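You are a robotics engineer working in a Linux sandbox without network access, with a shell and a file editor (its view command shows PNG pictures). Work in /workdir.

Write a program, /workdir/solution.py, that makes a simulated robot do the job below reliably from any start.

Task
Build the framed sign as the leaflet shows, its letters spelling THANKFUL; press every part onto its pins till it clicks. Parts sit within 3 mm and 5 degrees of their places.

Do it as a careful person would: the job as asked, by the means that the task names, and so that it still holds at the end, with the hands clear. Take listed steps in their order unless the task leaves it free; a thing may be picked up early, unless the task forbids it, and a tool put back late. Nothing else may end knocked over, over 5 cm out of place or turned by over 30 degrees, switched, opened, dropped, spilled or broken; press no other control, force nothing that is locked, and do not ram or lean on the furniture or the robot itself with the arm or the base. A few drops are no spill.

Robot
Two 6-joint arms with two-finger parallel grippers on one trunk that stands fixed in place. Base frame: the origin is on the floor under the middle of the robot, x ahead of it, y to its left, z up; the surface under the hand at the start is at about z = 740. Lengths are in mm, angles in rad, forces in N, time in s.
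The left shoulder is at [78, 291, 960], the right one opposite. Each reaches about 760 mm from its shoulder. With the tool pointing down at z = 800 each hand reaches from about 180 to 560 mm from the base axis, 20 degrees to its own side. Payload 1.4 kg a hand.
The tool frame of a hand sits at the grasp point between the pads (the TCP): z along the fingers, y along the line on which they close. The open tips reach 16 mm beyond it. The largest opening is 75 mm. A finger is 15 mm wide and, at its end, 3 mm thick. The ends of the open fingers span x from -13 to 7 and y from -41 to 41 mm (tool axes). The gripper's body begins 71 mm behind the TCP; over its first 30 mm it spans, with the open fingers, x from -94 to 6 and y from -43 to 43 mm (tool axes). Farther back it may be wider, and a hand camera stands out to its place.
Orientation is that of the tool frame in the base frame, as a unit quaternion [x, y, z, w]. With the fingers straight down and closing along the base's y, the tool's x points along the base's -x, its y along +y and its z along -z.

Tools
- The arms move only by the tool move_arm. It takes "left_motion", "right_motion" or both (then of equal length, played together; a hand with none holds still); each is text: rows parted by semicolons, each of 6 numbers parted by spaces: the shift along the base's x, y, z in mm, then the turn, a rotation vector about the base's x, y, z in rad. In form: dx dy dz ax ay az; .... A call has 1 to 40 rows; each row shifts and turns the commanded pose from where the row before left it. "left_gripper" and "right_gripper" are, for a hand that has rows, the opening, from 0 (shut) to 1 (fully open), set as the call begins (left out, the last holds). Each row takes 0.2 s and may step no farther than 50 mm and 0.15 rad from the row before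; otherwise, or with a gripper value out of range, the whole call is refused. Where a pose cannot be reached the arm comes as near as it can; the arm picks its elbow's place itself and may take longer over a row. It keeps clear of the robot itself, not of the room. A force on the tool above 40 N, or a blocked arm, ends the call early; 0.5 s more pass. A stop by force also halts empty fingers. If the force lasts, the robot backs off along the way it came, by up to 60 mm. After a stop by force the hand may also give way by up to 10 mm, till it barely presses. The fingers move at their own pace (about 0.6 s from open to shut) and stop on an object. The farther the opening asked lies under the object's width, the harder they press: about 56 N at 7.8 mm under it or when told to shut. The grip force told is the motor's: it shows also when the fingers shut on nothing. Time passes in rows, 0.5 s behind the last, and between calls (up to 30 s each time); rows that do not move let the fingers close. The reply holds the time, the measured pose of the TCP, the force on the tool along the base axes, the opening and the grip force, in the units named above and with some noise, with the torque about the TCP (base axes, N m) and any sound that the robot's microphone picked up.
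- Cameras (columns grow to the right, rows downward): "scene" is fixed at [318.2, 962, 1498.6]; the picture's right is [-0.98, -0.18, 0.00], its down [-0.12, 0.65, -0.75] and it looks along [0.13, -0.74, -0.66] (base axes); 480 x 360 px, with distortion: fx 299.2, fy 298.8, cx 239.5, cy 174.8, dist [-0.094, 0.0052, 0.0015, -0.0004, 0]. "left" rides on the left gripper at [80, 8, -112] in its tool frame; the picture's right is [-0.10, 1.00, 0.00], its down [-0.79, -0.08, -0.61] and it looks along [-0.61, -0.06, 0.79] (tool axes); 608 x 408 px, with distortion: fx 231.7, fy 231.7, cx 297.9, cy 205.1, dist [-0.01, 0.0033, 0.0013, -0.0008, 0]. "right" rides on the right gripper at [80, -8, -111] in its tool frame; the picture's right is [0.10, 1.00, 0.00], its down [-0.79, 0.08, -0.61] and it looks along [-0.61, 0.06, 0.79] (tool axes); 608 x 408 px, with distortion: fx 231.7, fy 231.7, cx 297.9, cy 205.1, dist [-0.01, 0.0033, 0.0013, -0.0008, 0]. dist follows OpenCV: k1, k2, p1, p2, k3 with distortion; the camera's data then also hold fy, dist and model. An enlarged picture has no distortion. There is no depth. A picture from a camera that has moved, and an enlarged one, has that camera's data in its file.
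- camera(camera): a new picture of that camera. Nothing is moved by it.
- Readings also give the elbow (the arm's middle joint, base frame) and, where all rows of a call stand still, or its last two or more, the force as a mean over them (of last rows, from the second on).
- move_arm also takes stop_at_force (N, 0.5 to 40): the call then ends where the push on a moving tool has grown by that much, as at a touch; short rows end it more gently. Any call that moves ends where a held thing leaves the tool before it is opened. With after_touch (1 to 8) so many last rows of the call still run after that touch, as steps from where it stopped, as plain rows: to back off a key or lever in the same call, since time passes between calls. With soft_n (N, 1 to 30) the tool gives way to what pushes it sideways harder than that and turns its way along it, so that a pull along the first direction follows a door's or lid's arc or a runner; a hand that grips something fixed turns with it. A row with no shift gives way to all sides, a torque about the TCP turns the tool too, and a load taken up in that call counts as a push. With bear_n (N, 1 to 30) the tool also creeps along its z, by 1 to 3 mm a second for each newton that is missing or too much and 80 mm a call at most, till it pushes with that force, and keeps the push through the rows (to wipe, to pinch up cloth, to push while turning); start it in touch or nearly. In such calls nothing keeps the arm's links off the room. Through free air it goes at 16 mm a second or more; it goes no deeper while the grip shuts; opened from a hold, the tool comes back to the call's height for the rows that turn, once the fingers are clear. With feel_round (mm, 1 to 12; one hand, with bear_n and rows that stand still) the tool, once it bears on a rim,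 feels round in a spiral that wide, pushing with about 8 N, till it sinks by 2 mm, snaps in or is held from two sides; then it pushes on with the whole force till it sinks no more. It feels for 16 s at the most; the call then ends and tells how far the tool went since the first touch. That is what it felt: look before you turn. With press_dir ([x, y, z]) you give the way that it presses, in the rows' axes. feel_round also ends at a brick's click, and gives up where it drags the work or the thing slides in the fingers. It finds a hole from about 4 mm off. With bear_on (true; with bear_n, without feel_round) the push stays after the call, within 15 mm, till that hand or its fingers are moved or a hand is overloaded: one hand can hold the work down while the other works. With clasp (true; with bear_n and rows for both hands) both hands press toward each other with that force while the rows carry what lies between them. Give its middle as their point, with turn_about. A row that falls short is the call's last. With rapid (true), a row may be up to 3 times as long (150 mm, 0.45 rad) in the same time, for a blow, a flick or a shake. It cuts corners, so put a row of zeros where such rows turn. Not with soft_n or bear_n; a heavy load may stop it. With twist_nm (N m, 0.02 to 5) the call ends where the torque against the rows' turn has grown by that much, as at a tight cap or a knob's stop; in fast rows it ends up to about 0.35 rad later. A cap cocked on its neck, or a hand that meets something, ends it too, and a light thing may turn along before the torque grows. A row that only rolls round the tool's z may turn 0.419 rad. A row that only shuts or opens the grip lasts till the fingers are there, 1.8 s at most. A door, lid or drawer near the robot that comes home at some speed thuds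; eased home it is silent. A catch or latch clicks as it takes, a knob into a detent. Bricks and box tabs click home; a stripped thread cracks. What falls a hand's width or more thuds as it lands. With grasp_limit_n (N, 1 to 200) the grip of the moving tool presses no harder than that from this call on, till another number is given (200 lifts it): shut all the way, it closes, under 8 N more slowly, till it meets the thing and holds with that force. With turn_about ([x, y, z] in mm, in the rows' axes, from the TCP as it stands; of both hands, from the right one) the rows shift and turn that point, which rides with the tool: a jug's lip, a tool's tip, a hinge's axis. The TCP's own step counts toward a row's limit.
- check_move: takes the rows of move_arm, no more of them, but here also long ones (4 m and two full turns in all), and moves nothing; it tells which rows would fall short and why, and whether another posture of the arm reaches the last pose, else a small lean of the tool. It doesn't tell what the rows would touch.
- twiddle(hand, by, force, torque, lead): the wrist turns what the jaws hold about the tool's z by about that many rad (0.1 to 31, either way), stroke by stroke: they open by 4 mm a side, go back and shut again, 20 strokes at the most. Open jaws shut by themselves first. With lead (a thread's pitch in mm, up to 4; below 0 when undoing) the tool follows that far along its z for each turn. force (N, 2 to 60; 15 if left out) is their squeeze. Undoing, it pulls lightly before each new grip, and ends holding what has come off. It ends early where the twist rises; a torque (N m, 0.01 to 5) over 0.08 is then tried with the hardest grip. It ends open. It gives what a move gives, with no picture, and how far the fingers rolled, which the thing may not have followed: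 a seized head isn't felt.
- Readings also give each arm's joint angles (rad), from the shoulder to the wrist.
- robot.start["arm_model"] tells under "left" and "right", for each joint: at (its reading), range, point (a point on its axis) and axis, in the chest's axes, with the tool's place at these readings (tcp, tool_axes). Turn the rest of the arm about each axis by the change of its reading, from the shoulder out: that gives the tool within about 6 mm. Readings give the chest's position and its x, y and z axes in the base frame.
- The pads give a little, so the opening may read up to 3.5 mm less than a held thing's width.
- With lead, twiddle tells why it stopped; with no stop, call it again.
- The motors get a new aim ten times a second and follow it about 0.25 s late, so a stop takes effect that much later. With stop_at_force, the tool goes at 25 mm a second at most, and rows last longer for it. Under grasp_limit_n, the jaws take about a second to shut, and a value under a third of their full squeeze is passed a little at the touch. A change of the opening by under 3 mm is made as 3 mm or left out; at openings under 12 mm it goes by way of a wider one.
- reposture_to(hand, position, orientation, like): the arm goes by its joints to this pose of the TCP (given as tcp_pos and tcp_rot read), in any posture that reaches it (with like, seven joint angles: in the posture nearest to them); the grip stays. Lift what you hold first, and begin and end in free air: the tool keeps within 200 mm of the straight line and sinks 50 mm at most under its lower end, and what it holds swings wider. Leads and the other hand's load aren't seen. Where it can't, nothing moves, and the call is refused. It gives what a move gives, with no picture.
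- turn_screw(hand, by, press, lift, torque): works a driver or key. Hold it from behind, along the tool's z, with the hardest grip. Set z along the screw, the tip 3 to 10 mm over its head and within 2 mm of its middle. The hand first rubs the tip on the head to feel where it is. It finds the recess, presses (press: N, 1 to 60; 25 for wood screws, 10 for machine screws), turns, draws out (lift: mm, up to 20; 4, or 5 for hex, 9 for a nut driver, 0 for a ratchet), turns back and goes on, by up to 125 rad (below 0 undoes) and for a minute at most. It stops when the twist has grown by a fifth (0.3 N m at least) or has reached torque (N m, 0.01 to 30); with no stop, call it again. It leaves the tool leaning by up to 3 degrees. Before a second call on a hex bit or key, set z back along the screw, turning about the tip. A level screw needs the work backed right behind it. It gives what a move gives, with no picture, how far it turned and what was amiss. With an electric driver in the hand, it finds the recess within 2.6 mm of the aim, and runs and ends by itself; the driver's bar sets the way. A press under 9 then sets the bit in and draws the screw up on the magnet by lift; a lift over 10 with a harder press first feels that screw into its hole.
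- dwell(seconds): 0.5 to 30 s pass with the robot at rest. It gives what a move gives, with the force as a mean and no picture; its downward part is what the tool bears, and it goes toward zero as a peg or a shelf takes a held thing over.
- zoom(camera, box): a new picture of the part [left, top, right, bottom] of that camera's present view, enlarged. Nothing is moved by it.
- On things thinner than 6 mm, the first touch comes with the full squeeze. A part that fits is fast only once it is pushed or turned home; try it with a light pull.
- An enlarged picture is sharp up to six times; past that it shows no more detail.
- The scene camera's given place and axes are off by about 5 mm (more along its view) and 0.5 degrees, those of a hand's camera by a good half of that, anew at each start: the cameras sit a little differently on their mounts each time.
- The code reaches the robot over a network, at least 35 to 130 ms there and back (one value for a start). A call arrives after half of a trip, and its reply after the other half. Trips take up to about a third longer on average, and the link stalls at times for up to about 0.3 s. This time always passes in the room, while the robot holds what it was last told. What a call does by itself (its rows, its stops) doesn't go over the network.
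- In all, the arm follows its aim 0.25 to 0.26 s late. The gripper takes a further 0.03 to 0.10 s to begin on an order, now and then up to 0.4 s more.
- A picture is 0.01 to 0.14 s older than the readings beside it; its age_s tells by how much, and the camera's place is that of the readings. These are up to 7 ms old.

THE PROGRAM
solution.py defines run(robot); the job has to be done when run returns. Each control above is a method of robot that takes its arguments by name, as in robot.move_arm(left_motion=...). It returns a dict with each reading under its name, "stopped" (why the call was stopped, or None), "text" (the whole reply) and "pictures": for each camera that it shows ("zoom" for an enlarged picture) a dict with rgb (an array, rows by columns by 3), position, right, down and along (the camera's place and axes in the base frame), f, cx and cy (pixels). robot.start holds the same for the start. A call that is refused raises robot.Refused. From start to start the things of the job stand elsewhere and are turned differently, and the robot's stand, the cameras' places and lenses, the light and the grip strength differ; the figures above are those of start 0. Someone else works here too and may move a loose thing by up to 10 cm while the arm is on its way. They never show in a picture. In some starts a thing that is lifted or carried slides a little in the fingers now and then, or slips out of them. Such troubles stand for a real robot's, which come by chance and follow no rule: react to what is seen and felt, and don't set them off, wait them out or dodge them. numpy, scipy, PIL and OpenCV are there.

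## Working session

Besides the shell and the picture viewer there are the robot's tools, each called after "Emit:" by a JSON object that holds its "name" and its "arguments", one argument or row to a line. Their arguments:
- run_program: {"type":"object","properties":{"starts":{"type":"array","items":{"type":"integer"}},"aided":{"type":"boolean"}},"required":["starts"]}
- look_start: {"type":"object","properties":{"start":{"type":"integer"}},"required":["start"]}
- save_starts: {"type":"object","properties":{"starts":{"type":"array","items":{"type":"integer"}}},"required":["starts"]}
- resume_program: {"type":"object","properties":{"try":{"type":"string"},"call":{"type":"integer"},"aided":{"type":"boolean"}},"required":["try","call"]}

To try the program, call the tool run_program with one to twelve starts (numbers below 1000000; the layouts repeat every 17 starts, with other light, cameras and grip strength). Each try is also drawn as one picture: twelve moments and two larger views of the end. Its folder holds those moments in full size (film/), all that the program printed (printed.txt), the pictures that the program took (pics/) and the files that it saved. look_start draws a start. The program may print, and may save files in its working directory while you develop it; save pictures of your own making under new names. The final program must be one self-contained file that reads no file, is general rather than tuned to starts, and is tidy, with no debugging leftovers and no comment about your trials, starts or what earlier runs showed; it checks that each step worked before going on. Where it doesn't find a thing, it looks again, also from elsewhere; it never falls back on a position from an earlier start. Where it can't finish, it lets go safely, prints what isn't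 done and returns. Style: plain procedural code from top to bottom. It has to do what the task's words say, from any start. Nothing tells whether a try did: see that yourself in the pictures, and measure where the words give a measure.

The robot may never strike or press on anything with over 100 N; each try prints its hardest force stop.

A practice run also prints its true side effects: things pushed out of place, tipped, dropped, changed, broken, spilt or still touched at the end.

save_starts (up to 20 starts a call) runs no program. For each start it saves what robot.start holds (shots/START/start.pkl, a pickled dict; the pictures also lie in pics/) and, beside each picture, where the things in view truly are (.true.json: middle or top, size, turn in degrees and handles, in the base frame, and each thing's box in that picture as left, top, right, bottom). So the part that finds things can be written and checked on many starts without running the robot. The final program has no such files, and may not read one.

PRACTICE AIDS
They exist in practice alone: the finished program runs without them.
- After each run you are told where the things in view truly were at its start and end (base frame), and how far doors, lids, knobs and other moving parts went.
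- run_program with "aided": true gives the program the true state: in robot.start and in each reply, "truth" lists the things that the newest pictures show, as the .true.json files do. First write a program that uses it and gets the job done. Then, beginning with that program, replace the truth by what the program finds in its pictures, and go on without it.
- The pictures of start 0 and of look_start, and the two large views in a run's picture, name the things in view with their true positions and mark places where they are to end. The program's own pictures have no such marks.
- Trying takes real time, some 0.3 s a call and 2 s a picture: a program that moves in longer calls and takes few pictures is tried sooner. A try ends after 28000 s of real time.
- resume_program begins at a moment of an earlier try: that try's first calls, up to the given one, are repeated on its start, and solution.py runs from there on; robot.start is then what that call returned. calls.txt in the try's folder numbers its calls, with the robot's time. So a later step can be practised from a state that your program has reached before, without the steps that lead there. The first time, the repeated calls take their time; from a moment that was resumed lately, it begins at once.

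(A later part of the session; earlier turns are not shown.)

```bash
cd /workdir; cat src/a_geo.py src/b_kit.py src/c_arm.py src/d_fit.py
```

```text
import cv2
import numpy as np
from scipy.optimize import least_squares
from scipy.spatial.transform import Rotation

TABLE = 740.0
HANDS = ('left', 'right')
EYE = np.eye(4)


# ---------------------------------------------------------------- poses

def turn(v):
    return Rotation.from_rotvec(v).as_matrix()


def turn_of(R):
    return Rotation.from_matrix(R).as_rotvec()


def about(axis, angle):
    """Rotation matrices about the x, y or z axis (0, 1, 2) for any array of angles."""
    c, s = np.cos(angle), np.sin(angle)
    R = np.zeros(np.shape(angle) + (3, 3))
    i, j = (axis + 1) % 3, (axis + 2) % 3
    R[..., axis, axis], R[..., i, i], R[..., j, j], R[..., j, i], R[..., i, j] = 1, c, c, s, -s
    return R


def pose(R, p):
    T = np.zeros(np.broadcast_shapes(np.shape(R)[:-2], np.shape(p)[:-1]) + (4, 4))
    T[..., :3, :3], T[..., :3, 3], T[..., 3, 3] = R, p, 1
    return T


def inv(T):
    R = np.swapaxes(T[..., :3, :3], -1, -2)
    return pose(R, -(R @ T[..., :3, 3:])[..., 0])


def flat(x, y, yaw=0.0, z=TABLE):
    return pose(about(2, yaw), np.stack(np.broadcast_arrays(x, y, z), -1))


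def yaw_of(T):
    return np.arctan2(T[..., 1, 0], T[..., 0, 0])


def levelled(T, z=TABLE):
    return flat(T[0, 3], T[1, 3], yaw_of(T), z)


def raised(T, dz):
    return flat(0, 0, 0, dz) @ T


def place(T, P):
    """The points P, given in the frame T, in the frame that T is given in."""
    P = np.asarray(P, float)
    if P.ndim == 1:
        return T[..., :3, :3] @ P + T[..., :3, 3]
    return P @ np.swapaxes(T[..., :3, :3], -1, -2) + T[..., None, :3, 3]


def moved(T, d, pivot):
    """T shifted by d[:3] and turned by the rotation vector d[3:] about the pivot."""
    R = turn(d[3:])
    return pose(R, pivot + d[:3] - R @ pivot) @ T


def offset(A, B):
    """Shift and rotation vector that lead from the pose A to the pose B."""
    return np.r_[B[:3, 3] - A[:3, 3], turn_of(B[:3, :3] @ A[:3, :3].T)]


def blend(A, B, s):
    return moved(A, offset(A, B) * s, A[:3, 3])


def wrap(a):
    return (a + np.pi) % (2 * np.pi) - np.pi


def norm(v):
    return np.linalg.norm(v, axis=-1)


def downward(p, yaw=0.0, tilt=0.0, roll=0.0):
    """Tool pose at p, rolled about its own axis, with the fingers leaning from straight down toward yaw."""
    return pose(about(2, yaw) @ about(1, -tilt) @ about(2, roll) @ np.diag([-1.0, 1, -1]), p)


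# ---------------------------------------------------------------- the kit
# Each part is an outline with a height, holes (x, y, radius) and pins (x, y, radius, height), in mm.

def rect(a, b):
    return [(-a / 2, -b / 2), (a / 2, -b / 2), (a / 2, b / 2), (-a / 2, b / 2)]


def paired(items):
    return [(s * item[0],) + item[1:] for item in items for s in (-1, 1)]


def along(loop, step):
    """Points about step mm apart round the outline."""
    closed = np.vstack([loop, loop[:1]])
    length = np.r_[0, np.cumsum(norm(np.diff(closed, axis=0)))]
    return np.stack([np.interp(np.arange(0, length[-1], step), length, column) for column in closed.T], 1)


def make_shape(loops, height, holes=(), pins=()):
    loops = [np.array(loop, float) for loop in loops]
    low, high = loops[0].min(0), loops[0].max(0)
    inside = np.zeros(((high - low + 24) * 4).astype(int)[::-1], np.uint8)
    cv2.fillPoly(inside, [np.round((loop - low + 12) * 64).astype(np.int32) for loop in loops], 1, shift=4)
    depth = (cv2.distanceTransform(inside, cv2.DIST_L2, 5) - cv2.distanceTransform(1 - inside, cv2.DIST_L2, 5)) / 4
    holes, pins = np.array(holes, float).reshape(-1, 3), np.array(pins, float).reshape(-1, 4)
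    top = height + max(pins[:, 3], default=0)
    box = np.array([(x, y, z) for z in (0, top) for x, y in rect(*(high - low)) + (low + high) / 2])
    filled = np.argwhere(inside)[:, ::-1] / 4 + low - 12
    cloud = np.vstack([along(loops[0], 8), np.argwhere(inside[::48, ::48])[:, ::-1] * 12 + low - 12])
    return dict(loops=loops, h=height, top=top, holes=holes, pins=pins, low=low, high=high, depth=depth, box=box,
                radius=norm(loops[0]).max(), centre=filled.mean(0), cloud=np.c_[cloud, np.full(len(cloud), 2)])


def depth_in(shape, xy):
    """How deep the points lie inside the outline; negative outside, down to about -12."""
    ij = np.round((xy - shape['low'] + 12) * 4).astype(int)
    rows, columns = shape['depth'].shape
    return shape['depth'][np.clip(ij[..., 1], 0, rows - 1), np.clip(ij[..., 0], 0, columns - 1)]


WORD = 'THANKFUL'
ARC = np.linspace(0, np.pi, 13)
LETTER_OUTLINES = {
    'T': [[(-4.5, -22), (4.5, -22), (4.5, 13), (16.5, 13), (16.5, 22), (-16.5, 22), (-16.5, 13), (-4.5, 13)]],
    'H': [[(-16.5, -22), (-7.5, -22), (-7.5, -4.5), (7.5, -4.5), (7.5, -22), (16.5, -22), (16.5, 22), (7.5, 22),
           (7.5, 4.5), (-7.5, 4.5), (-7.5, 22), (-16.5, 22)]],
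    'A': [[(-17.5, -22), (-7.9, -22), (-5.9, -14), (5.9, -14), (7.9, -22), (17.5, -22), (5.6, 22), (-5.6, 22)],
          [(-3.9, -6), (0, 10), (3.9, -6)]],
    'N': [[(-16.5, -22), (-7.5, -22), (-7.5, 4.1), (7.7, -22), (16.5, -22), (16.5, 22), (7.5, 22), (7.5, -4.1),
           (-7.7, 22), (-16.5, 22)]],
    'K': [[(-16, -22), (-7, -22), (-7, -9.2), (-2.5, -3.2), (6.5, -22), (16.4, -22), (3.5, 5), (16, 22), (5, 22),
           (-7, 5.9), (-7, 22), (-16, 22)]],
    'F': [[(-16.5, -22), (-7.5, -22), (-7.5, -5.5), (11.5, -5.5), (11.5, 3.5), (-7.5, 3.5), (-7.5, 13), (16.5, 13),
           (16.5, 22), (-16.5, 22)]],
    'U': [[(-16.5, 22), *zip(-16.5 * np.cos(ARC), -5.5 - 16.5 * np.sin(ARC)), (16.5, 22), (7.5, 22),
           *zip(7.5 * np.cos(ARC), -5.5 - 7.5 * np.sin(ARC)), (-7.5, 22)]],
    'L': [[(-16.5, -22), (16.5, -22), (16.5, -13), (-7.5, -13), (-7.5, 22), (-16.5, 22)]]}
LETTER_HOLES = {'T': [(0, 16.5), (0, -16.5)], 'H': [(-12, 15), (12, -15)], 'A': [(0, 16.3), (0, -10)],
                'N': [(-12, 15), (12, -15)], 'K': [(-11.5, 15), (-11.5, -15)], 'F': [(10, 17.5), (-12, -15)],
                'U': [(-12, 14), (12, 14)], 'L': [(-12, 15), (10, -17.5)]}
LETTER_AT = {letter: (i - 3.5) * 38 for i, letter in enumerate(WORD)}
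SPRIG = np.array([
    (-50.7, 8.0), (-46.0, 3.2), (-39.7, -0.6), (-34.4, -2.6), (-29.3, -3.3), (-23.8, -2.7), (-18.8, -1.0),
    (-18.2, -2.0), (-23.6, -5.1), (-28.8, -9.4), (-32.7, -14.5), (-26.7, -15.4), (-19.4, -14.9), (-12.9, -13.1),
    (-6.9, -9.5), (-1.7, -3.6), (7.0, -4.5), (7.2, -5.2), (2.3, -9.2), (-2.0, -14.8), (-4.7, -21.0), (2.6, -20.4),
    (10.1, -17.9), (15.5, -14.1), (18.9, -10.0), (21.0, -5.9), (29.7, -6.7), (29.9, -7.6), (25.9, -11.4),
    (22.9, -15.8), (21.2, -20.0), (27.6, -19.0), (33.9, -16.2), (38.1, -12.4), (40.9, -8.0), (46.3, -8.6),
    (48.1, -7.8), (48.9, -5.8), (47.9, -4.0), (46.6, -3.4), (26.6, -1.0), (24.7, 4.8), (21.2, 9.7), (16.6, 13.2),
    (10.6, 15.9), (5.2, 17.0), (6.3, 11.5), (9.1, 5.4), (12.5, 1.0), (12.0, 0.5), (3.5, 1.3), (1.7, 6.5),
    (-1.7, 11.4), (-6.4, 15.0), (-13.0, 17.9), (-19.7, 19.0), (-18.5, 14.2), (-15.4, 8.4), (-11.8, 3.9),
    (-12.3, 3.3), (-18.2, 4.1), (-22.9, 7.9), (-27.8, 10.3), (-33.4, 11.5), (-39.5, 11.3), (-45.9, 10.0)])
HEART_SIDE = [(21.1 * np.sin(t) ** 3, 3.3 + 1.32 * (13 * np.cos(t) - 5 * np.cos(2 * t) - 2 * np.cos(3 * t) - np.cos(4 * t)))
              for t in np.radians(np.arange(150, 29, -12))]
HEART = [(0, -18.2), *HEART_SIDE, (0, 11.5), *[(-x, y) for x, y in HEART_SIDE[::-1]]]

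SHAPES = {
    'board': make_shape([rect(360, 210)], 10, pins=paired([
        (120, 94, 3, 11.5), (120, -94, 3, 11.5), (169, 75, 3, 11.5), (169, -75, 3, 11.5),
        (120, 69.33, 3, 8.5), (135, 12, 3, 8.5), (147, -70.33, 3, 8.5)])),
    'top plank': make_shape([rect(314, 54.4)], 9.6, paired([(120, 14, 3.35)]), paired([(10, 6, 1.8, 7.5)])),
    'bottom plank': make_shape([rect(314, 54.4)], 9.6, paired([(147, -15, 3.35)]),
                               paired([(115, 5.1, 1.8, 7.5), (67.85, 6.95, 1.8, 7.5)])),
    'word plank': make_shape([rect(314, 54.3)], 17.6, pins=[(LETTER_AT[letter] + x, y, 1.8, 7.5)
                                                            for letter in WORD for x, y in LETTER_HOLES[letter]]),
    'long rail': make_shape([rect(314, 21.8)], 24.9, paired([(120, 0, 3.4)])),
    'short rail': make_shape([rect(210, 21.8)], 24.9, paired([(75, 0, 3.4)])),
    'left sprig': make_shape([SPRIG], 9.9, [(-30.7, 4, 2.2), (16.4, 5.8, 2.2)]),
    'right sprig': make_shape([SPRIG[::-1] * (-1, 1)], 9.9, [(30.7, 4, 2.2), (-16.4, 5.8, 2.2)]),
    'heart': make_shape([HEART], 9.8, paired([(10, 6.25, 2.2)])),
    **{letter: make_shape(LETTER_OUTLINES[letter], 10.8, [(x, y, 2.2) for x, y in LETTER_HOLES[letter]])
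       for letter in WORD}}
REVERSIBLE = ('long rail', 'short rail', 'H', 'N')

# The leaflet's steps: each part with its place on the board (x, y, turn, height of its underside).
STEPS = [
    [('top plank', flat(0, 55.33, 0, 10)), ('bottom plank', flat(0, -55.33, 0, 10))],
    [('word plank', flat(0, 0, 0, 10))],
    [('long rail', flat(0, 94, 0, 10)), ('long rail', flat(0, -94, 0, 10))],
    [('short rail', flat(-169, 0, np.pi / 2, 10)), ('short rail', flat(169, 0, np.pi / 2, 10))],
    [(letter, flat(LETTER_AT[letter], 0, 0, 27.8)) for letter in WORD[:4]],
    [(letter, flat(LETTER_AT[letter], 0, 0, 27.8)) for letter in WORD[4:]],
    [('left sprig', flat(-84.3, -54.2, 0, 19.8)), ('right sprig', flat(84.3, -54.2, 0, 19.8))],
    [('heart', flat(0, 55.08, 0, 19.8))]]
SEATS = [seat for step in STEPS for seat in step]
KIT = ['board'] + [kind for kind, _ in SEATS]


# ---------------------------------------------------------------- arm model

BASE = {'left': np.array([60.0, 300, 960]), 'right': np.array([60.0, -300, 960])}
UPPER, FORE, WRIST, SHOULDER = 264.0, np.array([245.0, 0, 60]), 74.0, 20.0
HAND = np.array([44.0, 0, 166.3])
TOOL_AXES = np.array([[0.0, 0, 1], [0, 1, 0], [-1, 0, 0]])
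STRAIGHT = np.arctan2(FORE[2], FORE[0])
JOINT_LOW = np.array([-2.0, -1.2, STRAIGHT, -1.53, -1.53, -2.055])
JOINT_HIGH = np.array([2.0, 2.0, 2.9, 1.53, 1.53, 2.055])
# Spread of the arm's errors: joint offsets, joint sag, base pose, tool pose.
ERROR_SPREAD = np.array([.01, .03, .03, .07, .04, .07, 0, .02, .02, .02, .02, .01,
                         20, 20, 15, .015, .02, .005, 1, 1, 1, .006, .006, .006])

robot = None
arms = {}


def chain(hand, q):
    """Tool pose at the joint angles q, and the tool's lever about each joint under gravity."""
    R1 = about(2, q[..., 0])
    R2 = R1 @ about(1, q[..., 1])
    R3 = R2 @ about(1, q[..., 2] - np.pi / 2)
    R4 = R3 @ about(1, q[..., 3])
    R5 = R4 @ about(2, q[..., 4])
    R = R5 @ about(0, q[..., 5]) @ TOOL_AXES
    p2 = BASE[hand] + SHOULDER * R1[..., 0]
    p3 = p2 + UPPER * R2[..., 2]
    p4 = p3 + R3 @ FORE
    p5 = p4 + WRIST * R4[..., 0]
    p = p5 + R @ HAND
    axes = np.stack([R1[..., 2], R1[..., 1], R1[..., 1], R1[..., 1], R4[..., 2], R5[..., 0]], -2)
    lever = np.cross(axes, p[..., None, :] - np.stack([p2, p2, p3, p4, p5, p5], -2))[..., 2]
    return pose(R, p), lever / 300


def joints(hand, T):
    """Joint angles for the tool pose T, and how many mm the arm could still stretch."""
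    w = place(T, -HAND) - BASE[hand]
    q1 = np.arctan2(w[..., 1], w[..., 0])
    M = about(2, -q1) @ T[..., :3, :3] @ TOOL_AXES.T
    pitch = np.arctan2(-M[..., 2, 0], M[..., 0, 0])
    pitch = np.where(pitch < -1.5, pitch + 2 * np.pi, pitch)
    r = norm(w[..., :2]) - SHOULDER - WRIST * np.cos(pitch)
    z = w[..., 2] + WRIST * np.sin(pitch)
    fore, span = norm(FORE), np.hypot(r, z)
    bend = np.arccos(np.clip((span ** 2 - UPPER ** 2 - fore ** 2) / (2 * UPPER * fore), -1, 1))
    q2 = np.arctan2(r, z) - np.arctan2(fore * np.sin(bend), UPPER + fore * np.cos(bend))
    q3 = bend + STRAIGHT
    q = [q1, q2, q3, pitch - q2 - q3 + np.pi / 2, np.arcsin(np.clip(M[..., 1, 0], -1, 1)),
         np.arctan2(-M[..., 1, 2], M[..., 1, 1])]
    return np.stack(q, -1), UPPER + fore - span


def true_pose(hand, read, x=None):
    """Where the tool truly is when its pose is read as given; x holds the arm's errors."""
    x = arms[hand]['error'] if x is None else x
    q = joints(hand, read)[0]
    nominal, lever = chain(hand, q)
    T = chain(hand, q + x[:6] + x[6:12] * lever)[0] @ inv(nominal) @ read
    return moved(T, x[12:18], BASE[hand]) @ pose(turn(x[21:]), x[18:21])


def read_pose(hand, T):
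    """The pose to command so that the tool truly comes to T."""
    read = T
    for _ in range(4):
        read = read @ inv(true_pose(hand, read)) @ T
        R = read[..., :3, :3]
        read = pose(1.5 * R - .5 * R @ np.swapaxes(R, -1, -2) @ R, read[..., :3, 3])
    return read


# ---------------------------------------------------------------- fitting shapes to pictures
# A picture holds its pixels, focal length f, centre c, camera pose T and a mask of the gripper.

OUTLINE, CREASE, FOOT, UPRIGHT, HOLE, PIN = range(6)
EDGE_WEIGHT = np.array([1, .7, .3, .5, 1, .8])


def project(picture, X):
    Y = place(inv(picture['T']), X)
    return picture['c'] + picture['f'] * Y[..., :2] / np.maximum(Y[..., 2:], 1), Y[..., 2]


def in_view(picture, X, border=4):
    uv, depth = project(picture, X)
    rows, columns = picture['mask'].shape
    ok = (depth > 20) & (uv > border).all(-1) & (uv[..., 0] < columns - border - 1) & (uv[..., 1] < rows - border - 1)
    ok[ok] = ~picture['mask'][uv[ok][:, 1].astype(int), uv[ok][:, 0].astype(int)]
    return ok


def hidden(shape, eye, P, margin):
    """Which of the points P the shape hides from the eye, all in the shape's frame."""
    ray = eye - P
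    rise = np.maximum(ray[:, 2], 1e-3)
    near, far = np.clip(-P[:, 2] / rise, 0, 1), np.clip((shape['h'] - P[:, 2]) / rise, 0, 1)
    t = near[:, None] + (far - near)[:, None] * np.linspace(0, 1, 12)
    out = (depth_in(shape, P[:, None, :2] + t[..., None] * ray[:, None, :2]).max(1) > -margin) & (far - near > 1e-3)
    if len(shape['pins']):
        to_pin = shape['pins'][None, :, :2] - P[:, None, :2]
        t = (to_pin * ray[:, None, :2]).sum(2) / ((ray[:, :2] ** 2).sum(1)[:, None] + 1e-9)
        t = np.clip(t, ((shape['h'] - P[:, 2]) / rise)[:, None],
                    (shape['h'] + shape['pins'][:, 3] - P[:, 2:]) / rise[:, None])
        crossing = norm(to_pin - t[..., None] * ray[:, None, :2]) < shape['pins'][:, 2] + .3
        out |= (crossing & (t > 0) & (norm(to_pin) > shape['pins'][:, 2] + .1)).any(1)
    return out


def edges(shape, eye, step):
    """Rows of point, tangent and kind along the shape's edges that face the eye."""
    rows, height = [], shape['h']

    def add(xy, z, tangent, kind):
        row = np.empty((len(xy), 7))
        row[:, :2], row[:, 2], row[:, 3:6], row[:, 6] = xy, z, tangent, kind
        rows.append(row)

    for loop in shape['loops']:
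        side = np.roll(loop, -1, 0) - loop
        length = norm(side)
        tangent = np.c_[side / length[:, None], np.zeros(len(loop))]
        before = np.roll(tangent, 1, 0)
        facing = (eye[0] - loop[:, 0]) * tangent[:, 1] > (eye[1] - loop[:, 1]) * tangent[:, 0]
        sharp = (tangent * before).sum(1) < .8
        starts = np.r_[0, np.cumsum(length)]
        way = np.arange(step / 2, starts[-1], step)
        i = np.searchsorted(starts, way) - 1
        way -= starts[i]
        keep = ~(sharp[i] & (way < .5) | np.roll(sharp, -1)[i] & (length[i] - way < .5))
        i, way = i[keep], way[keep]
        xy = loop[i] + tangent[i, :2] * way[:, None]
        add(xy, height, tangent[i], np.where(facing[i], CREASE, OUTLINE))
        add(xy[facing[i]], 0, tangent[i][facing[i]], FOOT)
        corners = loop[sharp & (np.cross(before, tangent)[:, 2] > 0) & (facing != np.roll(facing, 1))]
        z = np.arange(step / 2 + .5, height - .5, step)
        add(np.repeat(corners, len(z), 0), np.tile(z, len(corners)), (0, 0, 1), UPRIGHT)
    angle = np.arange(16) * np.pi / 8
    for x, y, radius in shape['holes']:
        add((x, y) + radius * np.c_[np.cos(angle), np.sin(angle)], height,
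            np.c_[np.sin(angle), -np.cos(angle), 0 * angle], HOLE)
    if len(shape['pins']):
        pins = np.repeat(shape['pins'], 12, 0)
        angle = np.tile([-1.57] * 4 + [1.57] * 4 + [-.8, -.27, .27, .8], len(shape['pins']))
        angle += np.arctan2(eye[1] - pins[:, 1], eye[0] - pins[:, 0])
        up = np.tile([.12, .28, .44, .6] * 2 + [0] * 4, len(shape['pins']))
        add(pins[:, :2] + pins[:, 2:3] * np.c_[np.cos(angle), np.sin(angle)], height + up * pins[:, 3],
            np.where(up[:, None] > 0, (0, 0, 1), np.c_[-np.sin(angle), np.cos(angle), 0 * angle]), PIN)
    return np.vstack(rows)


def solid(items, others=()):
    """Model of a rigid group of (kind, pose) items: gives the edge samples that a picture shows of it."""
    def model(T, picture, spacing=7.0):
        eye = picture['T'][:3, 3]
        group = [(SHAPES[kind], T @ Ti) for kind, Ti in items]
        rows = [np.empty((0, 8))]
        shown = []
        for i, (shape, W) in enumerate(group + [(SHAPES[kind], W) for kind, W in others]):
            uv, depth = project(picture, place(W, shape['box']))
            low, high = uv.min(0) - 6, uv.max(0) + 6
            if depth.max() < 20 or (high < 0).any() or (low > picture['mask'].shape[::-1]).any():
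                continue
            shown.append((i, shape, inv(W), low, high))
            if i < len(group):
                local = place(inv(W), eye)
                distance = norm(local - np.r_[np.clip(local[:2], shape['low'], shape['high']), shape['h']])
                E = edges(shape, local, np.clip(spacing * distance / picture['f'], .8, 6))
                rows.append(np.c_[place(W, E[:, :3]), E[:, 3:6] @ W[:3, :3].T, E[:, 6], np.full(len(E), i)])
        S = np.vstack(rows)
        S = S[in_view(picture, S[:, :3])]
        uv, keep = project(picture, S[:, :3])[0], np.ones(len(S), bool)
        for i, shape, back, low, high in shown:
            k = keep & (uv > low).all(1) & (uv < high).all(1)
            if k.any():
                keep[k] = ~hidden(shape, place(back, eye), place(back, S[k, :3]), -.35 if i < len(group) else 1)
        return S[keep]
    return model


def profiles(picture, S, reach, pivot):
    """Edge strength across each sample, and how many pixels the sample moves across with the pose."""
    X = S[:, :3]
    uv, depth = project(picture, X)
    tangent = project(picture, X + .1 * S[:, 3:6])[0] - uv
    tangent /= norm(tangent)[:, None] + 1e-9
    normal = np.c_[-tangent[:, 1], tangent[:, 0]]
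    line = uv[:, None] + np.arange(-reach - 1, reach + 2)[:, None] * normal[:, None]
    colour = sum(cv2.remap(picture['pixels'], (line + k * tangent[:, None]).astype(np.float32), None,
                           cv2.INTER_LINEAR, borderMode=cv2.BORDER_REPLICATE) for k in (-1.5, 0, 1.5)) / 3
    change = colour[:, 2:] - colour[:, :-2]
    light = change.mean(2, keepdims=True)
    strength = np.sqrt(light[..., 0] ** 2 + 3 * ((change - light) ** 2).sum(2))
    strength /= 10 * np.sqrt(colour.mean((1, 2)))[:, None] + 20
    slope = np.c_[normal, -((uv - picture['c']) * normal).sum(1) / picture['f']] * (picture['f'] / depth)[:, None]
    slope = slope @ picture['T'][:3, :3].T
    return strength, np.c_[slope, np.cross(X - pivot, slope)]


def nearest_edge(strength, expected, width):
    """Offset in pixels of the edge found near each expected offset, and how clear it is (0 to 1)."""
    reach, row = strength.shape[1] // 2, np.arange(len(strength))
    middle = strength[:, 1:-1]
    peak = np.where((middle >= strength[:, :-2]) & (middle > strength[:, 2:]), middle, 0)
    i = (peak / (peak + .1) * np.exp(-.5 * ((np.arange(1 - reach, reach) - expected[:, None]) / width) ** 2)).argmax(1)
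    a, b, c = strength[row, i], strength[row, i + 1], strength[row, i + 2]
    return (i + 1 - reach + np.clip(.5 * (a - c) / np.minimum(a - 2 * b + c, -1e-6), -.5, .5),
            np.clip((peak[row, i] - .025) / .08, 0, 1))


def search(model, T, spread, pictures, pivot):
    """Random search, coarse to fine, for the change of pose that lays most samples on edges."""
    rng, strengths, slopes = np.random.default_rng(0), [], []
    for picture in pictures:
        S = model(T, picture, 10.0)
        if len(S):
            S = S[rng.permutation(len(S))[:400 // len(pictures)]]
            sway = norm(profiles(picture, S, 1, pivot)[1] * spread)
            reach = int(np.clip(2.5 * np.percentile(sway, 90) + 4, 6, 120))
            strength, J = profiles(picture, S, reach, pivot)
            strength = np.maximum(strength - .02, 0)
            strengths.append(np.pad(strength / (strength + .1), ((0, 0), (120 - reach, 120 - reach))))
            slopes.append(J)
    if not slopes:
        return np.zeros(6)
    strength, J = np.vstack(strengths).astype(np.float32), np.vstack(slopes)
    blur = max(np.sqrt(((J * spread) ** 2).sum(1).mean()) / 5, 1)
    tries = np.vstack([np.zeros(6), rng.normal(size=(2500, 6)) * spread * 1.2])
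    while True:
        soft = cv2.GaussianBlur(cv2.dilate(strength, np.ones((1, 2 * int(blur / 2) + 1))), (0, 1), blur * .7)
        hits = soft[np.arange(len(J)), np.clip(tries @ J.T + 120.5, 0, 240).astype(int)].mean(1)
        best = tries[np.argsort(.002 * ((tries / spread) ** 2).sum(1) - hits)[:60]]
        if blur < .9:
            return best[0]
        scatter = np.linalg.inv(J.T @ J / len(J) / (blur * .45) ** 2 + np.diag(4 / spread ** 2))
        parents = best[rng.integers(0, 60, 1200) // rng.integers(1, 4, 1200)]
        tries = np.vstack([best, parents + rng.normal(size=(1200, 6)) @ np.linalg.cholesky(scatter).T])
        blur *= .72


def fit(model, guess, spread, pictures, pivot=None):
    """Pose near the guess at which the model lies on the pictures' edges, and how well it does."""
    spread = np.array(spread, float)
    pivot = guess[:3, 3] if pivot is None else np.asarray(pivot, float)
    d = search(model, guess, spread, pictures, pivot)
    for width in (2.5, 1.5, 1.2):
        seen = [(picture, model(moved(guess, d, pivot), picture)) for picture in pictures]
        seen = [(S, *profiles(picture, S, 8, pivot + d[:3])) for picture, S in seen if len(S)]
        if sum(len(S) for S, _, _ in seen) < 20:
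            return dict(T=guess, score=0.0, marks=0.0, marked=0, good=0, count=0)
        S, strength, J = (np.vstack(column) for column in zip(*seen))
        kind, step = S[:, 6].astype(int), np.zeros(6)
        for _ in range(5):
            found, clear = nearest_edge(strength, J @ step, width * 1.3)
            miss = found - J @ step
            weighted = (J * (clear * EDGE_WEIGHT[kind] / (1 + (2 * miss / width) ** 2) ** 2)[:, None]).T / 1.5 ** 2
            information = weighted @ J
            step += np.linalg.solve(information + np.diag(spread ** -2), weighted @ miss - (d + step) / spread ** 2)
        d = np.r_[d[:3] + step[:3], turn_of(turn(step[3:]) @ turn(d[3:]))]
    found, clear = nearest_edge(strength, J @ step, 1.5)
    good = (np.abs(found - J @ step) < 1.2) & (clear > .2)
    marks = kind >= HOLE
    return dict(T=moved(guess, d, pivot), pivot=pivot + d[:3], information=information, count=len(good),
                good=good.sum(), score=np.average(good, weights=EDGE_WEIGHT[kind]),
                marks=(good * clear)[marks].mean() if marks.any() else 0.0, marked=marks.sum(),
                error=np.sqrt(np.diag(np.linalg.inv(information + np.diag(spread ** -2)))))
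```

```bash
cd /workdir; cat src/e_move.py src/f_see.py
```

```text
# ---------------------------------------------------------------- moving

# One finger's silhouette (x, y outward from its pad, z in the tool frame), and convex bodies around the gripper.
TIP = 16.0
FINGER_EDGE = np.array([(7.8, 27.9, -62.8), (6.6, 7.6, -11.2), (6.5, 2.95, 15.6), (7.2, 1.75, 15.35), (5.95, 0, 16.2),
                        (-4.75, 0, 16.1), (-28.9, 0, -12)])
FINGER_BODIES = [np.vstack([FINGER_EDGE[1:], (-4.75, 3, 15.6), (6.6, 0, -11.2), (-24, 5, -11.2)]),
                 np.array([(6.6, 7.6, -11.2), (6.6, 0, -11.2), (-28.9, 0, -12), (-24, 5, -11.2), (7.8, 28.5, -62),
                           (7.8, 0, -62), (-72, 0, -62), (-40, 24, -62), (7.8, 16, -100)])]
HOUSING = np.array([(x, y, z) for x in (-94, 9) for y in (-47, 47) for z in (-62, -122)], float)
FULL_GAP = 75.0


heard = []


def listen(reply):
    heard.extend(line for line in reply['text'].split('\n') if line.startswith('heard'))
    return reply


def take_readings(reply):
    for hand, arm in arms.items():
        arm['read'] = pose(Rotation.from_quat(reply[hand + '_tcp_rot']).as_matrix(), reply[hand + '_tcp_pos'])
        arm['gap'], arm['force'] = reply[hand + '_finger_gap'], np.array(reply[hand + '_force'])
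    return reply


def tool_pose(hand):
    return true_pose(hand, arms[hand]['read'])


def margin(hand, T):
    """How far, roughly in mm, the arm stays from the limits of its reach and joints at the true poses T."""
    error = arms[hand]['error']
    q, slack = joints(hand, moved(T, -error[12:18], BASE[hand]))
    shift = error[:6] + .5 * error[6:12]
    room = np.minimum(q - JOINT_LOW - np.maximum(shift, 0), JOINT_HIGH - q + np.minimum(shift, 0))
    room[..., 2] = JOINT_HIGH[2] - q[..., 2]
    return np.minimum(slack, 150 * room.min(-1))


def send(hand, poses, gap=None, **options):
    """Play the poses, as they are to be read, one a row. The reply of a call that ended early has 'short' set."""
    arm = arms[hand]
    if gap is not None:
        options[hand + '_gripper'] = float(np.clip(gap / FULL_GAP, 0, 1))
    for first in range(0, len(poses), 40):
        chunk = [arm['command'], *poses[first:first + 40]]
        rows = ';'.join(' '.join('%.5f' % v for v in offset(a, b)) for a, b in zip(chunk, chunk[1:]))
        reply = take_readings(listen(robot.move_arm(**{hand + '_motion': rows}, **options)))
        reply['short'] = bool(reply['stopped']) or 'out of reach' in reply['text']
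        arm['command'] = arm['read'] if reply['short'] else chunk[-1]
        if reply['short']:
            break
    return reply


def in_rows(poses, step):
    """The dense path cut into rows of at most step mm, which ease in and out."""
    poses = np.array(poses)
    spin = turn_of(poses[1:, :3, :3] @ np.swapaxes(poses[:-1, :3, :3], 1, 2))
    length = np.r_[0, np.cumsum(np.maximum(norm(np.diff(poses[:, :3, 3], axis=0)), 330 * norm(spin)) + 1e-9)]
    count = int(length[-1] / step) + 1
    sizes = np.ones(count) if count < 3 else np.r_[.5, np.ones(count - 1), .5]
    at = np.interp(np.cumsum(sizes) / sizes.sum() * length[-1], length, np.arange(len(poses)))
    index = np.minimum(at.astype(int), len(poses) - 2)
    return [blend(poses[i], poses[i + 1], s - i) for i, s in zip(index, at)]


def go_straight(hand, T, step=15.0, **options):
    return send(hand, in_rows([arms[hand]['command'], read_pose(hand, T)], step), **options)


def set_gap(hand, gap, **options):
    return send(hand, [arms[hand]['command']] * 3, gap, **options)


def pulled_in(hand, poses):
    """The poses, with those beyond the arm's limits drawn toward its shoulder."""
    for _ in range(40):
        bad = margin(hand, poses) < 2
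        if not bad.any():
            break
        inward = BASE[hand][:2] - poses[bad, :2, 3]
        poses[bad, :2, 3] += 3 * inward / norm(inward)[:, None]
    return poses


def swing(hand, A, B, count=40):
    """Path from A to B round the arm's base, turning the tool the way that its wrist can follow."""
    qa, qb = joints(hand, A)[0], joints(hand, B)[0]
    spin = qb[0] - qa[0] - (qb[5] - qa[5])
    spin += wrap(np.arctan2(B[1, 1], B[0, 1]) - np.arctan2(A[1, 1], A[0, 1]) - spin)
    s = np.linspace(0, 1, count)
    R = about(2, s * spin) @ turn(s[:, None] * turn_of(about(2, -spin) @ B[:3, :3] @ A[:3, :3].T)) @ A[:3, :3]
    if np.abs(np.diff(joints(hand, pose(R, A[:3, 3] + np.outer(s, B[:3, 3] - A[:3, 3])))[0][:, 5])).max() > 1 \
            or min(-A[2, 2], -B[2, 2]) < np.cos(.75):
        R = chain(hand, qa + np.outer(s, qb - qa))[0][:, :3, :3]
    a, b = A[:3, 3] - BASE[hand], B[:3, 3] - BASE[hand]
    angle = np.interp(s, (0, 1), (np.arctan2(a[1], a[0]), np.arctan2(b[1], b[0])))
    radius = np.interp(s, (0, 1), (norm(a[:2]), norm(b[:2])))
    poses = pose(R, BASE[hand] + np.c_[radius * np.cos(angle), radius * np.sin(angle), a[2] + s * (b[2] - a[2])])
    poses[1:-1] = pulled_in(hand, poses[1:-1])
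    return poses


def travel(hand, T, load=None, **options):
    """Up, across and down to the true pose T; the load's points keep clear of the parts, the stand and the leaflet."""
    start = true_pose(hand, arms[hand]['command'])
    points = np.array([(0, 0, TIP)]) if load is None else load
    above = [raised(W, max(TABLE + 58 - place(W, points)[:, 2].mean(), 0)) for W in (start, T)]
    path = swing(hand, *(pulled_in(hand, W[None].copy())[0] if W[2, 3] > E[2, 3] else E for W, E in zip(above, (start, T))))
    if load is not None:
        X = place(path, load)
        path[:, 0, 3] += np.clip(np.where(np.abs(X[..., 1]) < 460, 180 - X[..., 0], 0).max(1), 0, None)
        path[:, 0, 3] -= np.clip(np.where(np.abs(X[..., 1]) < 330, X[..., 0] - 675, 0).max(1), 0, None)
    rows = in_rows([arms[hand]['command'], *read_pose(hand, np.array([*path, T]))], 38 if load is None else 28)
    reply = send(hand, rows, **options)
    if not reply['short'] and norm(offset(arms[hand]['read'], arms[hand]['command'])[:3]) > 12:
        arms[hand]['command'] = arms[hand]['read']
    return reply


def around_base(hand, radius, bearing, z, tilt=0.0, roll=0.0):
    """A tool pose in polar terms about the hand's shoulder; bearings grow toward the robot's middle."""
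    side = 1 if hand == 'right' else -1
    xy = BASE[hand][:2] + radius * np.array([np.cos(bearing), side * np.sin(bearing)])
    return downward(np.r_[xy, z], side * bearing, tilt, side * roll)


def park(hand):
    if not arms[hand]['parked']:
        travel(hand, around_base(hand, 240, -.9, 950))
        arms[hand]['parked'] = True


def bring(hand, T, **options):
    """Travel to T with the other arm out of the way."""
    park(HANDS[hand == 'left'])
    arms[hand]['parked'] = False
    return travel(hand, T, **options)


# ---------------------------------------------------------------- cameras and their calibration

parts = []
sightings = []
MAP_LOW, MAP_STEP = np.array([100.0, -900]), 5.0
table_seen = np.zeros((360, 180), np.int8)


def camera_pose(data):
    u, _, v = np.linalg.svd(np.array([data['right'], data['down'], data['along']]).T)
    return pose(u @ v, data['position'])


def hull_mask(picture, bodies, grow):
    mask = np.zeros(picture['pixels'].shape[:2], np.uint8)
    for X in bodies:
        uv, depth = project(picture, X)
        if depth.min() > 5:
            outline = cv2.convexHull(np.round(np.clip(uv, -2e4, 2e4)).astype(np.int32))
            cv2.fillPoly(mask, [outline], 1)
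            cv2.polylines(mask, [outline], True, 1, int(2 * grow) + 1)
    return mask > 0


def aim(picture):
    """Set the picture's camera pose and gripper mask from the present calibration."""
    hand = picture['hand']
    picture['T'] = arms[hand]['mount']
    fingers = [body * (1, s, 1) + (0, s * picture['gap'] / 2, 0) for body in FINGER_BODIES for s in (-1, 1)]
    picture['mask'] = hull_mask(picture, fingers + [HOUSING], 2 + picture['f'] / 170)
    picture['tool'] = true_pose(hand, picture['read'])
    picture['T'] = picture['tool'] @ arms[hand]['mount']
    return picture


def shoot(hand, points=None, border=8):
    """A picture of the whole view, or enlarged so that it just holds the given points."""
    arm = arms[hand]
    size, low, high = arm['size'], np.zeros(2), arm['size']
    if points is not None:
        uv = project(dict(arm['lens'], T=tool_pose(hand) @ arm['mount']), points)[0]
        low, high = np.clip(uv.min(0) - border, 0, size), np.clip(uv.max(0) + border, 0, size)
    half = size / 2 * np.clip(((high - low) / size).max(), 1 / 6, 1)
    middle = np.clip((low + high) / 2, half, size - half)
    box = [int(round(v)) for v in (*(middle - half), *(middle + half))]
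    data = listen(robot.zoom(camera=hand, box=box))['pictures']['zoom']
    camera = camera_pose(data)
    arm['shots'] += 1
    if arm['shots'] < 25:
        arm['told mount'] = blend(arm['told mount'], inv(arm['read']) @ camera, 1 / arm['shots'])
    return aim(dict(hand=hand, pixels=data['rgb'].astype(np.float32), f=data['f'], c=np.array([data['cx'], data['cy']]),
                    read=camera @ inv(arm['told mount']), gap=arm['gap']))


def fingers_model(T, picture, spacing=7.0):
    rows = []
    for s in (-1, 1):
        line = place(T, FINGER_EDGE * (1, s, 1) + (0, s * picture['gap'] / 2, 0))
        for a, b in zip(line, line[1:]):
            count = max(int(norm(b - a) * picture['f'] / 150 / spacing), 2)
            rows.append(np.c_[a + np.outer(np.arange(count) + .5, b - a) / count,
                              np.tile((b - a) / norm(b - a), (count, 1)), np.zeros((count, 2))])
    S = np.vstack(rows)
    return S[in_view(picture, S[:, :3])]


def calibrate_mount(hand):
    """Find how the camera truly sits, from how it sees the open fingers."""
    arm = arms[hand]
    corners = np.array([(x, y, z) for x, z in ((14, 24), (-12, -16)) for y in (-50, 50)], float)
    picture = shoot(hand, place(tool_pose(hand), corners))
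    picture.update(T=arm['mount'], mask=np.zeros_like(picture['mask']))
    ray = -arm['mount'][:3, 3] / norm(arm['mount'][:3, 3])
    found = max((fit(fingers_model, pose(np.eye(3), ray * depth), [2.5, 2.5, 2.5, .005, .005, .005], [picture],
                     arm['mount'][:3, 3]) for depth in (-6, 0, 6)), key=lambda f: f['score'])
    found = fit(fingers_model, found['T'], [1, 1, 1, .002, .002, .002], [picture], np.zeros(3))
    if found['score'] > .75:
        arm['mount'] = inv(found['T']) @ arm['mount']
    return found['score'] > .75


def blueness(picture):
    """How blue each pixel is next to the table: 0 on the table, about -0.4 on grey and white things."""
    smooth = cv2.GaussianBlur(picture['pixels'], (0, 0), .6 + picture['f'] / 2000) + 3
    blue = np.log(smooth[..., 2] / smooth[..., 0])
    arm = arms[picture['hand']]
    if 'table blue' not in arm:
        arm['table blue'] = np.median(blue[blue > np.percentile(blue, 92) - .12])
    return blue - arm['table blue']


def on_plane(picture, uv, T):
    """Where the pixels' rays meet the xy plane of the frame T, in that frame."""
    camera = inv(T) @ picture['T']
    rays = np.c_[(uv - picture['c']) / picture['f'], np.ones(len(uv))] @ camera[:3, :3].T
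    return camera[:2, 3] + rays[:, :2] * (camera[2, 3] / np.maximum(-rays[:, 2:], .05))


def note_sighting(part, found, picture):
    """Keep a fit of a part that lies flat on the table as evidence for the arm's calibration."""
    lever = np.eye(6)
    lever[:3, 3:] = np.cross(np.eye(3), found['pivot'] - picture['T'][:3, 3]).T
    play = lever @ np.diag(np.square([.4, .4, .4, .002, .002, .003])) @ lever.T
    covariance = np.linalg.inv(found['information'] + np.diag([1e-4] * 3 + [1] * 3)) + play
    sightings.append(dict(hand=picture['hand'], read=picture['read'], part=part,
                          seen=inv(picture['tool']) @ found['T'], pivot=place(inv(found['T']), found['pivot']),
                          weight=np.linalg.cholesky(np.linalg.inv(covariance)).T))


def calibrate_arms():
    """Adjust both arms' errors and the parts' places so that all sightings agree."""
    seen = [part for part in parts if any(s['part'] is part for s in sightings)]
    which = np.array([[s['part'] is part for part in seen].index(True) for s in sightings])
    hands, read, relative, pivot, weight = (np.array([s[key] for s in sightings])
                                            for key in ('hand', 'read', 'seen', 'pivot', 'weight'))
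    usual = {hand: np.array([around_base(hand, 380, b, 850) for b in (-.5, .5)]) for hand in HANDS}
    count = len(ERROR_SPREAD)

    def misfit(x):
        T, lying = np.empty_like(read), flat(*x[2 * count:].reshape(-1, 3).T)[which]
        priors = [x[:2 * count]]
        for hand, error in zip(HANDS, x[:2 * count].reshape(2, -1) * ERROR_SPREAD):
            mine = hands == hand
            true = true_pose(hand, np.concatenate([usual[hand], read[mine]]), error)
            T[mine] = true[2:] @ relative[mine]
            priors.append((true[:2, :3, 3] - usual[hand][:, :3, 3]).mean(0) / 4)
        miss = np.c_[((T - lying) @ np.c_[pivot, np.ones(len(T))][..., None])[:, :3, 0],
                     turn_of(T[:, :3, :3] @ np.swapaxes(lying[:, :3, :3], 1, 2))]
        return (weight @ miss[..., None])[..., 0], np.concatenate(priors)

    def residuals(x, trust):
        miss, priors = misfit(x)
        return np.r_[(miss * trust).ravel(), priors]

    x = np.concatenate([arms[hand]['error'] / np.maximum(ERROR_SPREAD, 1e-9) for hand in HANDS]
                       + [[*part['T'][:2, 3], yaw_of(part['T'])] for part in seen])
    trust = np.ones((len(sightings), 1))
    for _ in range(3):
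        x = least_squares(residuals, x, args=(trust,), max_nfev=2, method='trf', x_scale='jac').x
        trust = 1 / np.sqrt(1 + (norm(misfit(x)[0])[:, None] / 4) ** 2)
    for hand, error in zip(HANDS, x[:2 * count].reshape(2, -1) * ERROR_SPREAD):
        arms[hand]['error'] = error
    for part, lying in zip(seen, x[2 * count:].reshape(-1, 3)):
        part['T'] = flat(*lying)
    return norm(misfit(x)[0])


def viewpoints(hand, target, distance):
    """Tool poses from which the hand's camera sees the target clear of the fingers, best first."""
    to_target = target[:2] - BASE[hand][:2]
    heading, steep, far, tilt = (g.ravel() for g in np.meshgrid(
        np.arctan2(to_target[1], to_target[0]) + np.linspace(-1.8, 1.8, 13), np.radians([82, 72, 62, 53, 45, 38, 32]),
        distance * np.array([.85, 1, 1.2, 1.5, 1.9, 2.4]), [-.15, 0, .15, .3, .5, .7]))
    T = downward(np.zeros(3), heading, tilt)
    ray = np.c_[np.cos(heading) * np.cos(steep), np.sin(heading) * np.cos(steep), -np.sin(steep)]
    T[:, :3, 3] = target - far[:, None] * ray - T[:, :3, :3] @ arms[hand]['mount'][:3, 3]
    above_axis = np.arccos(arms[hand]['mount'][2, 2]) + tilt - (np.pi / 2 - steep)
    good = (above_axis > .24) & (above_axis < .5) & (T[:, 2, 3] > TABLE + 85) & (margin(hand, T) > 10) \
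        & (T[:, 0, 3] > 215) & (T[:, 0, 3] < 600)
    cost = 1.5 * np.abs(np.log(far / distance)) + 3 * (1 - np.sin(steep)) + .1 * np.abs(joints(hand, T)[0][:, 5])
    return T[good][np.argsort(cost[good])]


def another_view(views, used):
    """The first of the views whose camera looks from clearly elsewhere than in those used."""
    for T in views:
        if all(norm(offset(T, U) * (1, 1, 1, 200, 200, 200)) > 130 for U in used):
            used.append(T)
            return T


def nearer_hand(xy):
    return 'left' if xy[1] > 0 else 'right'
```

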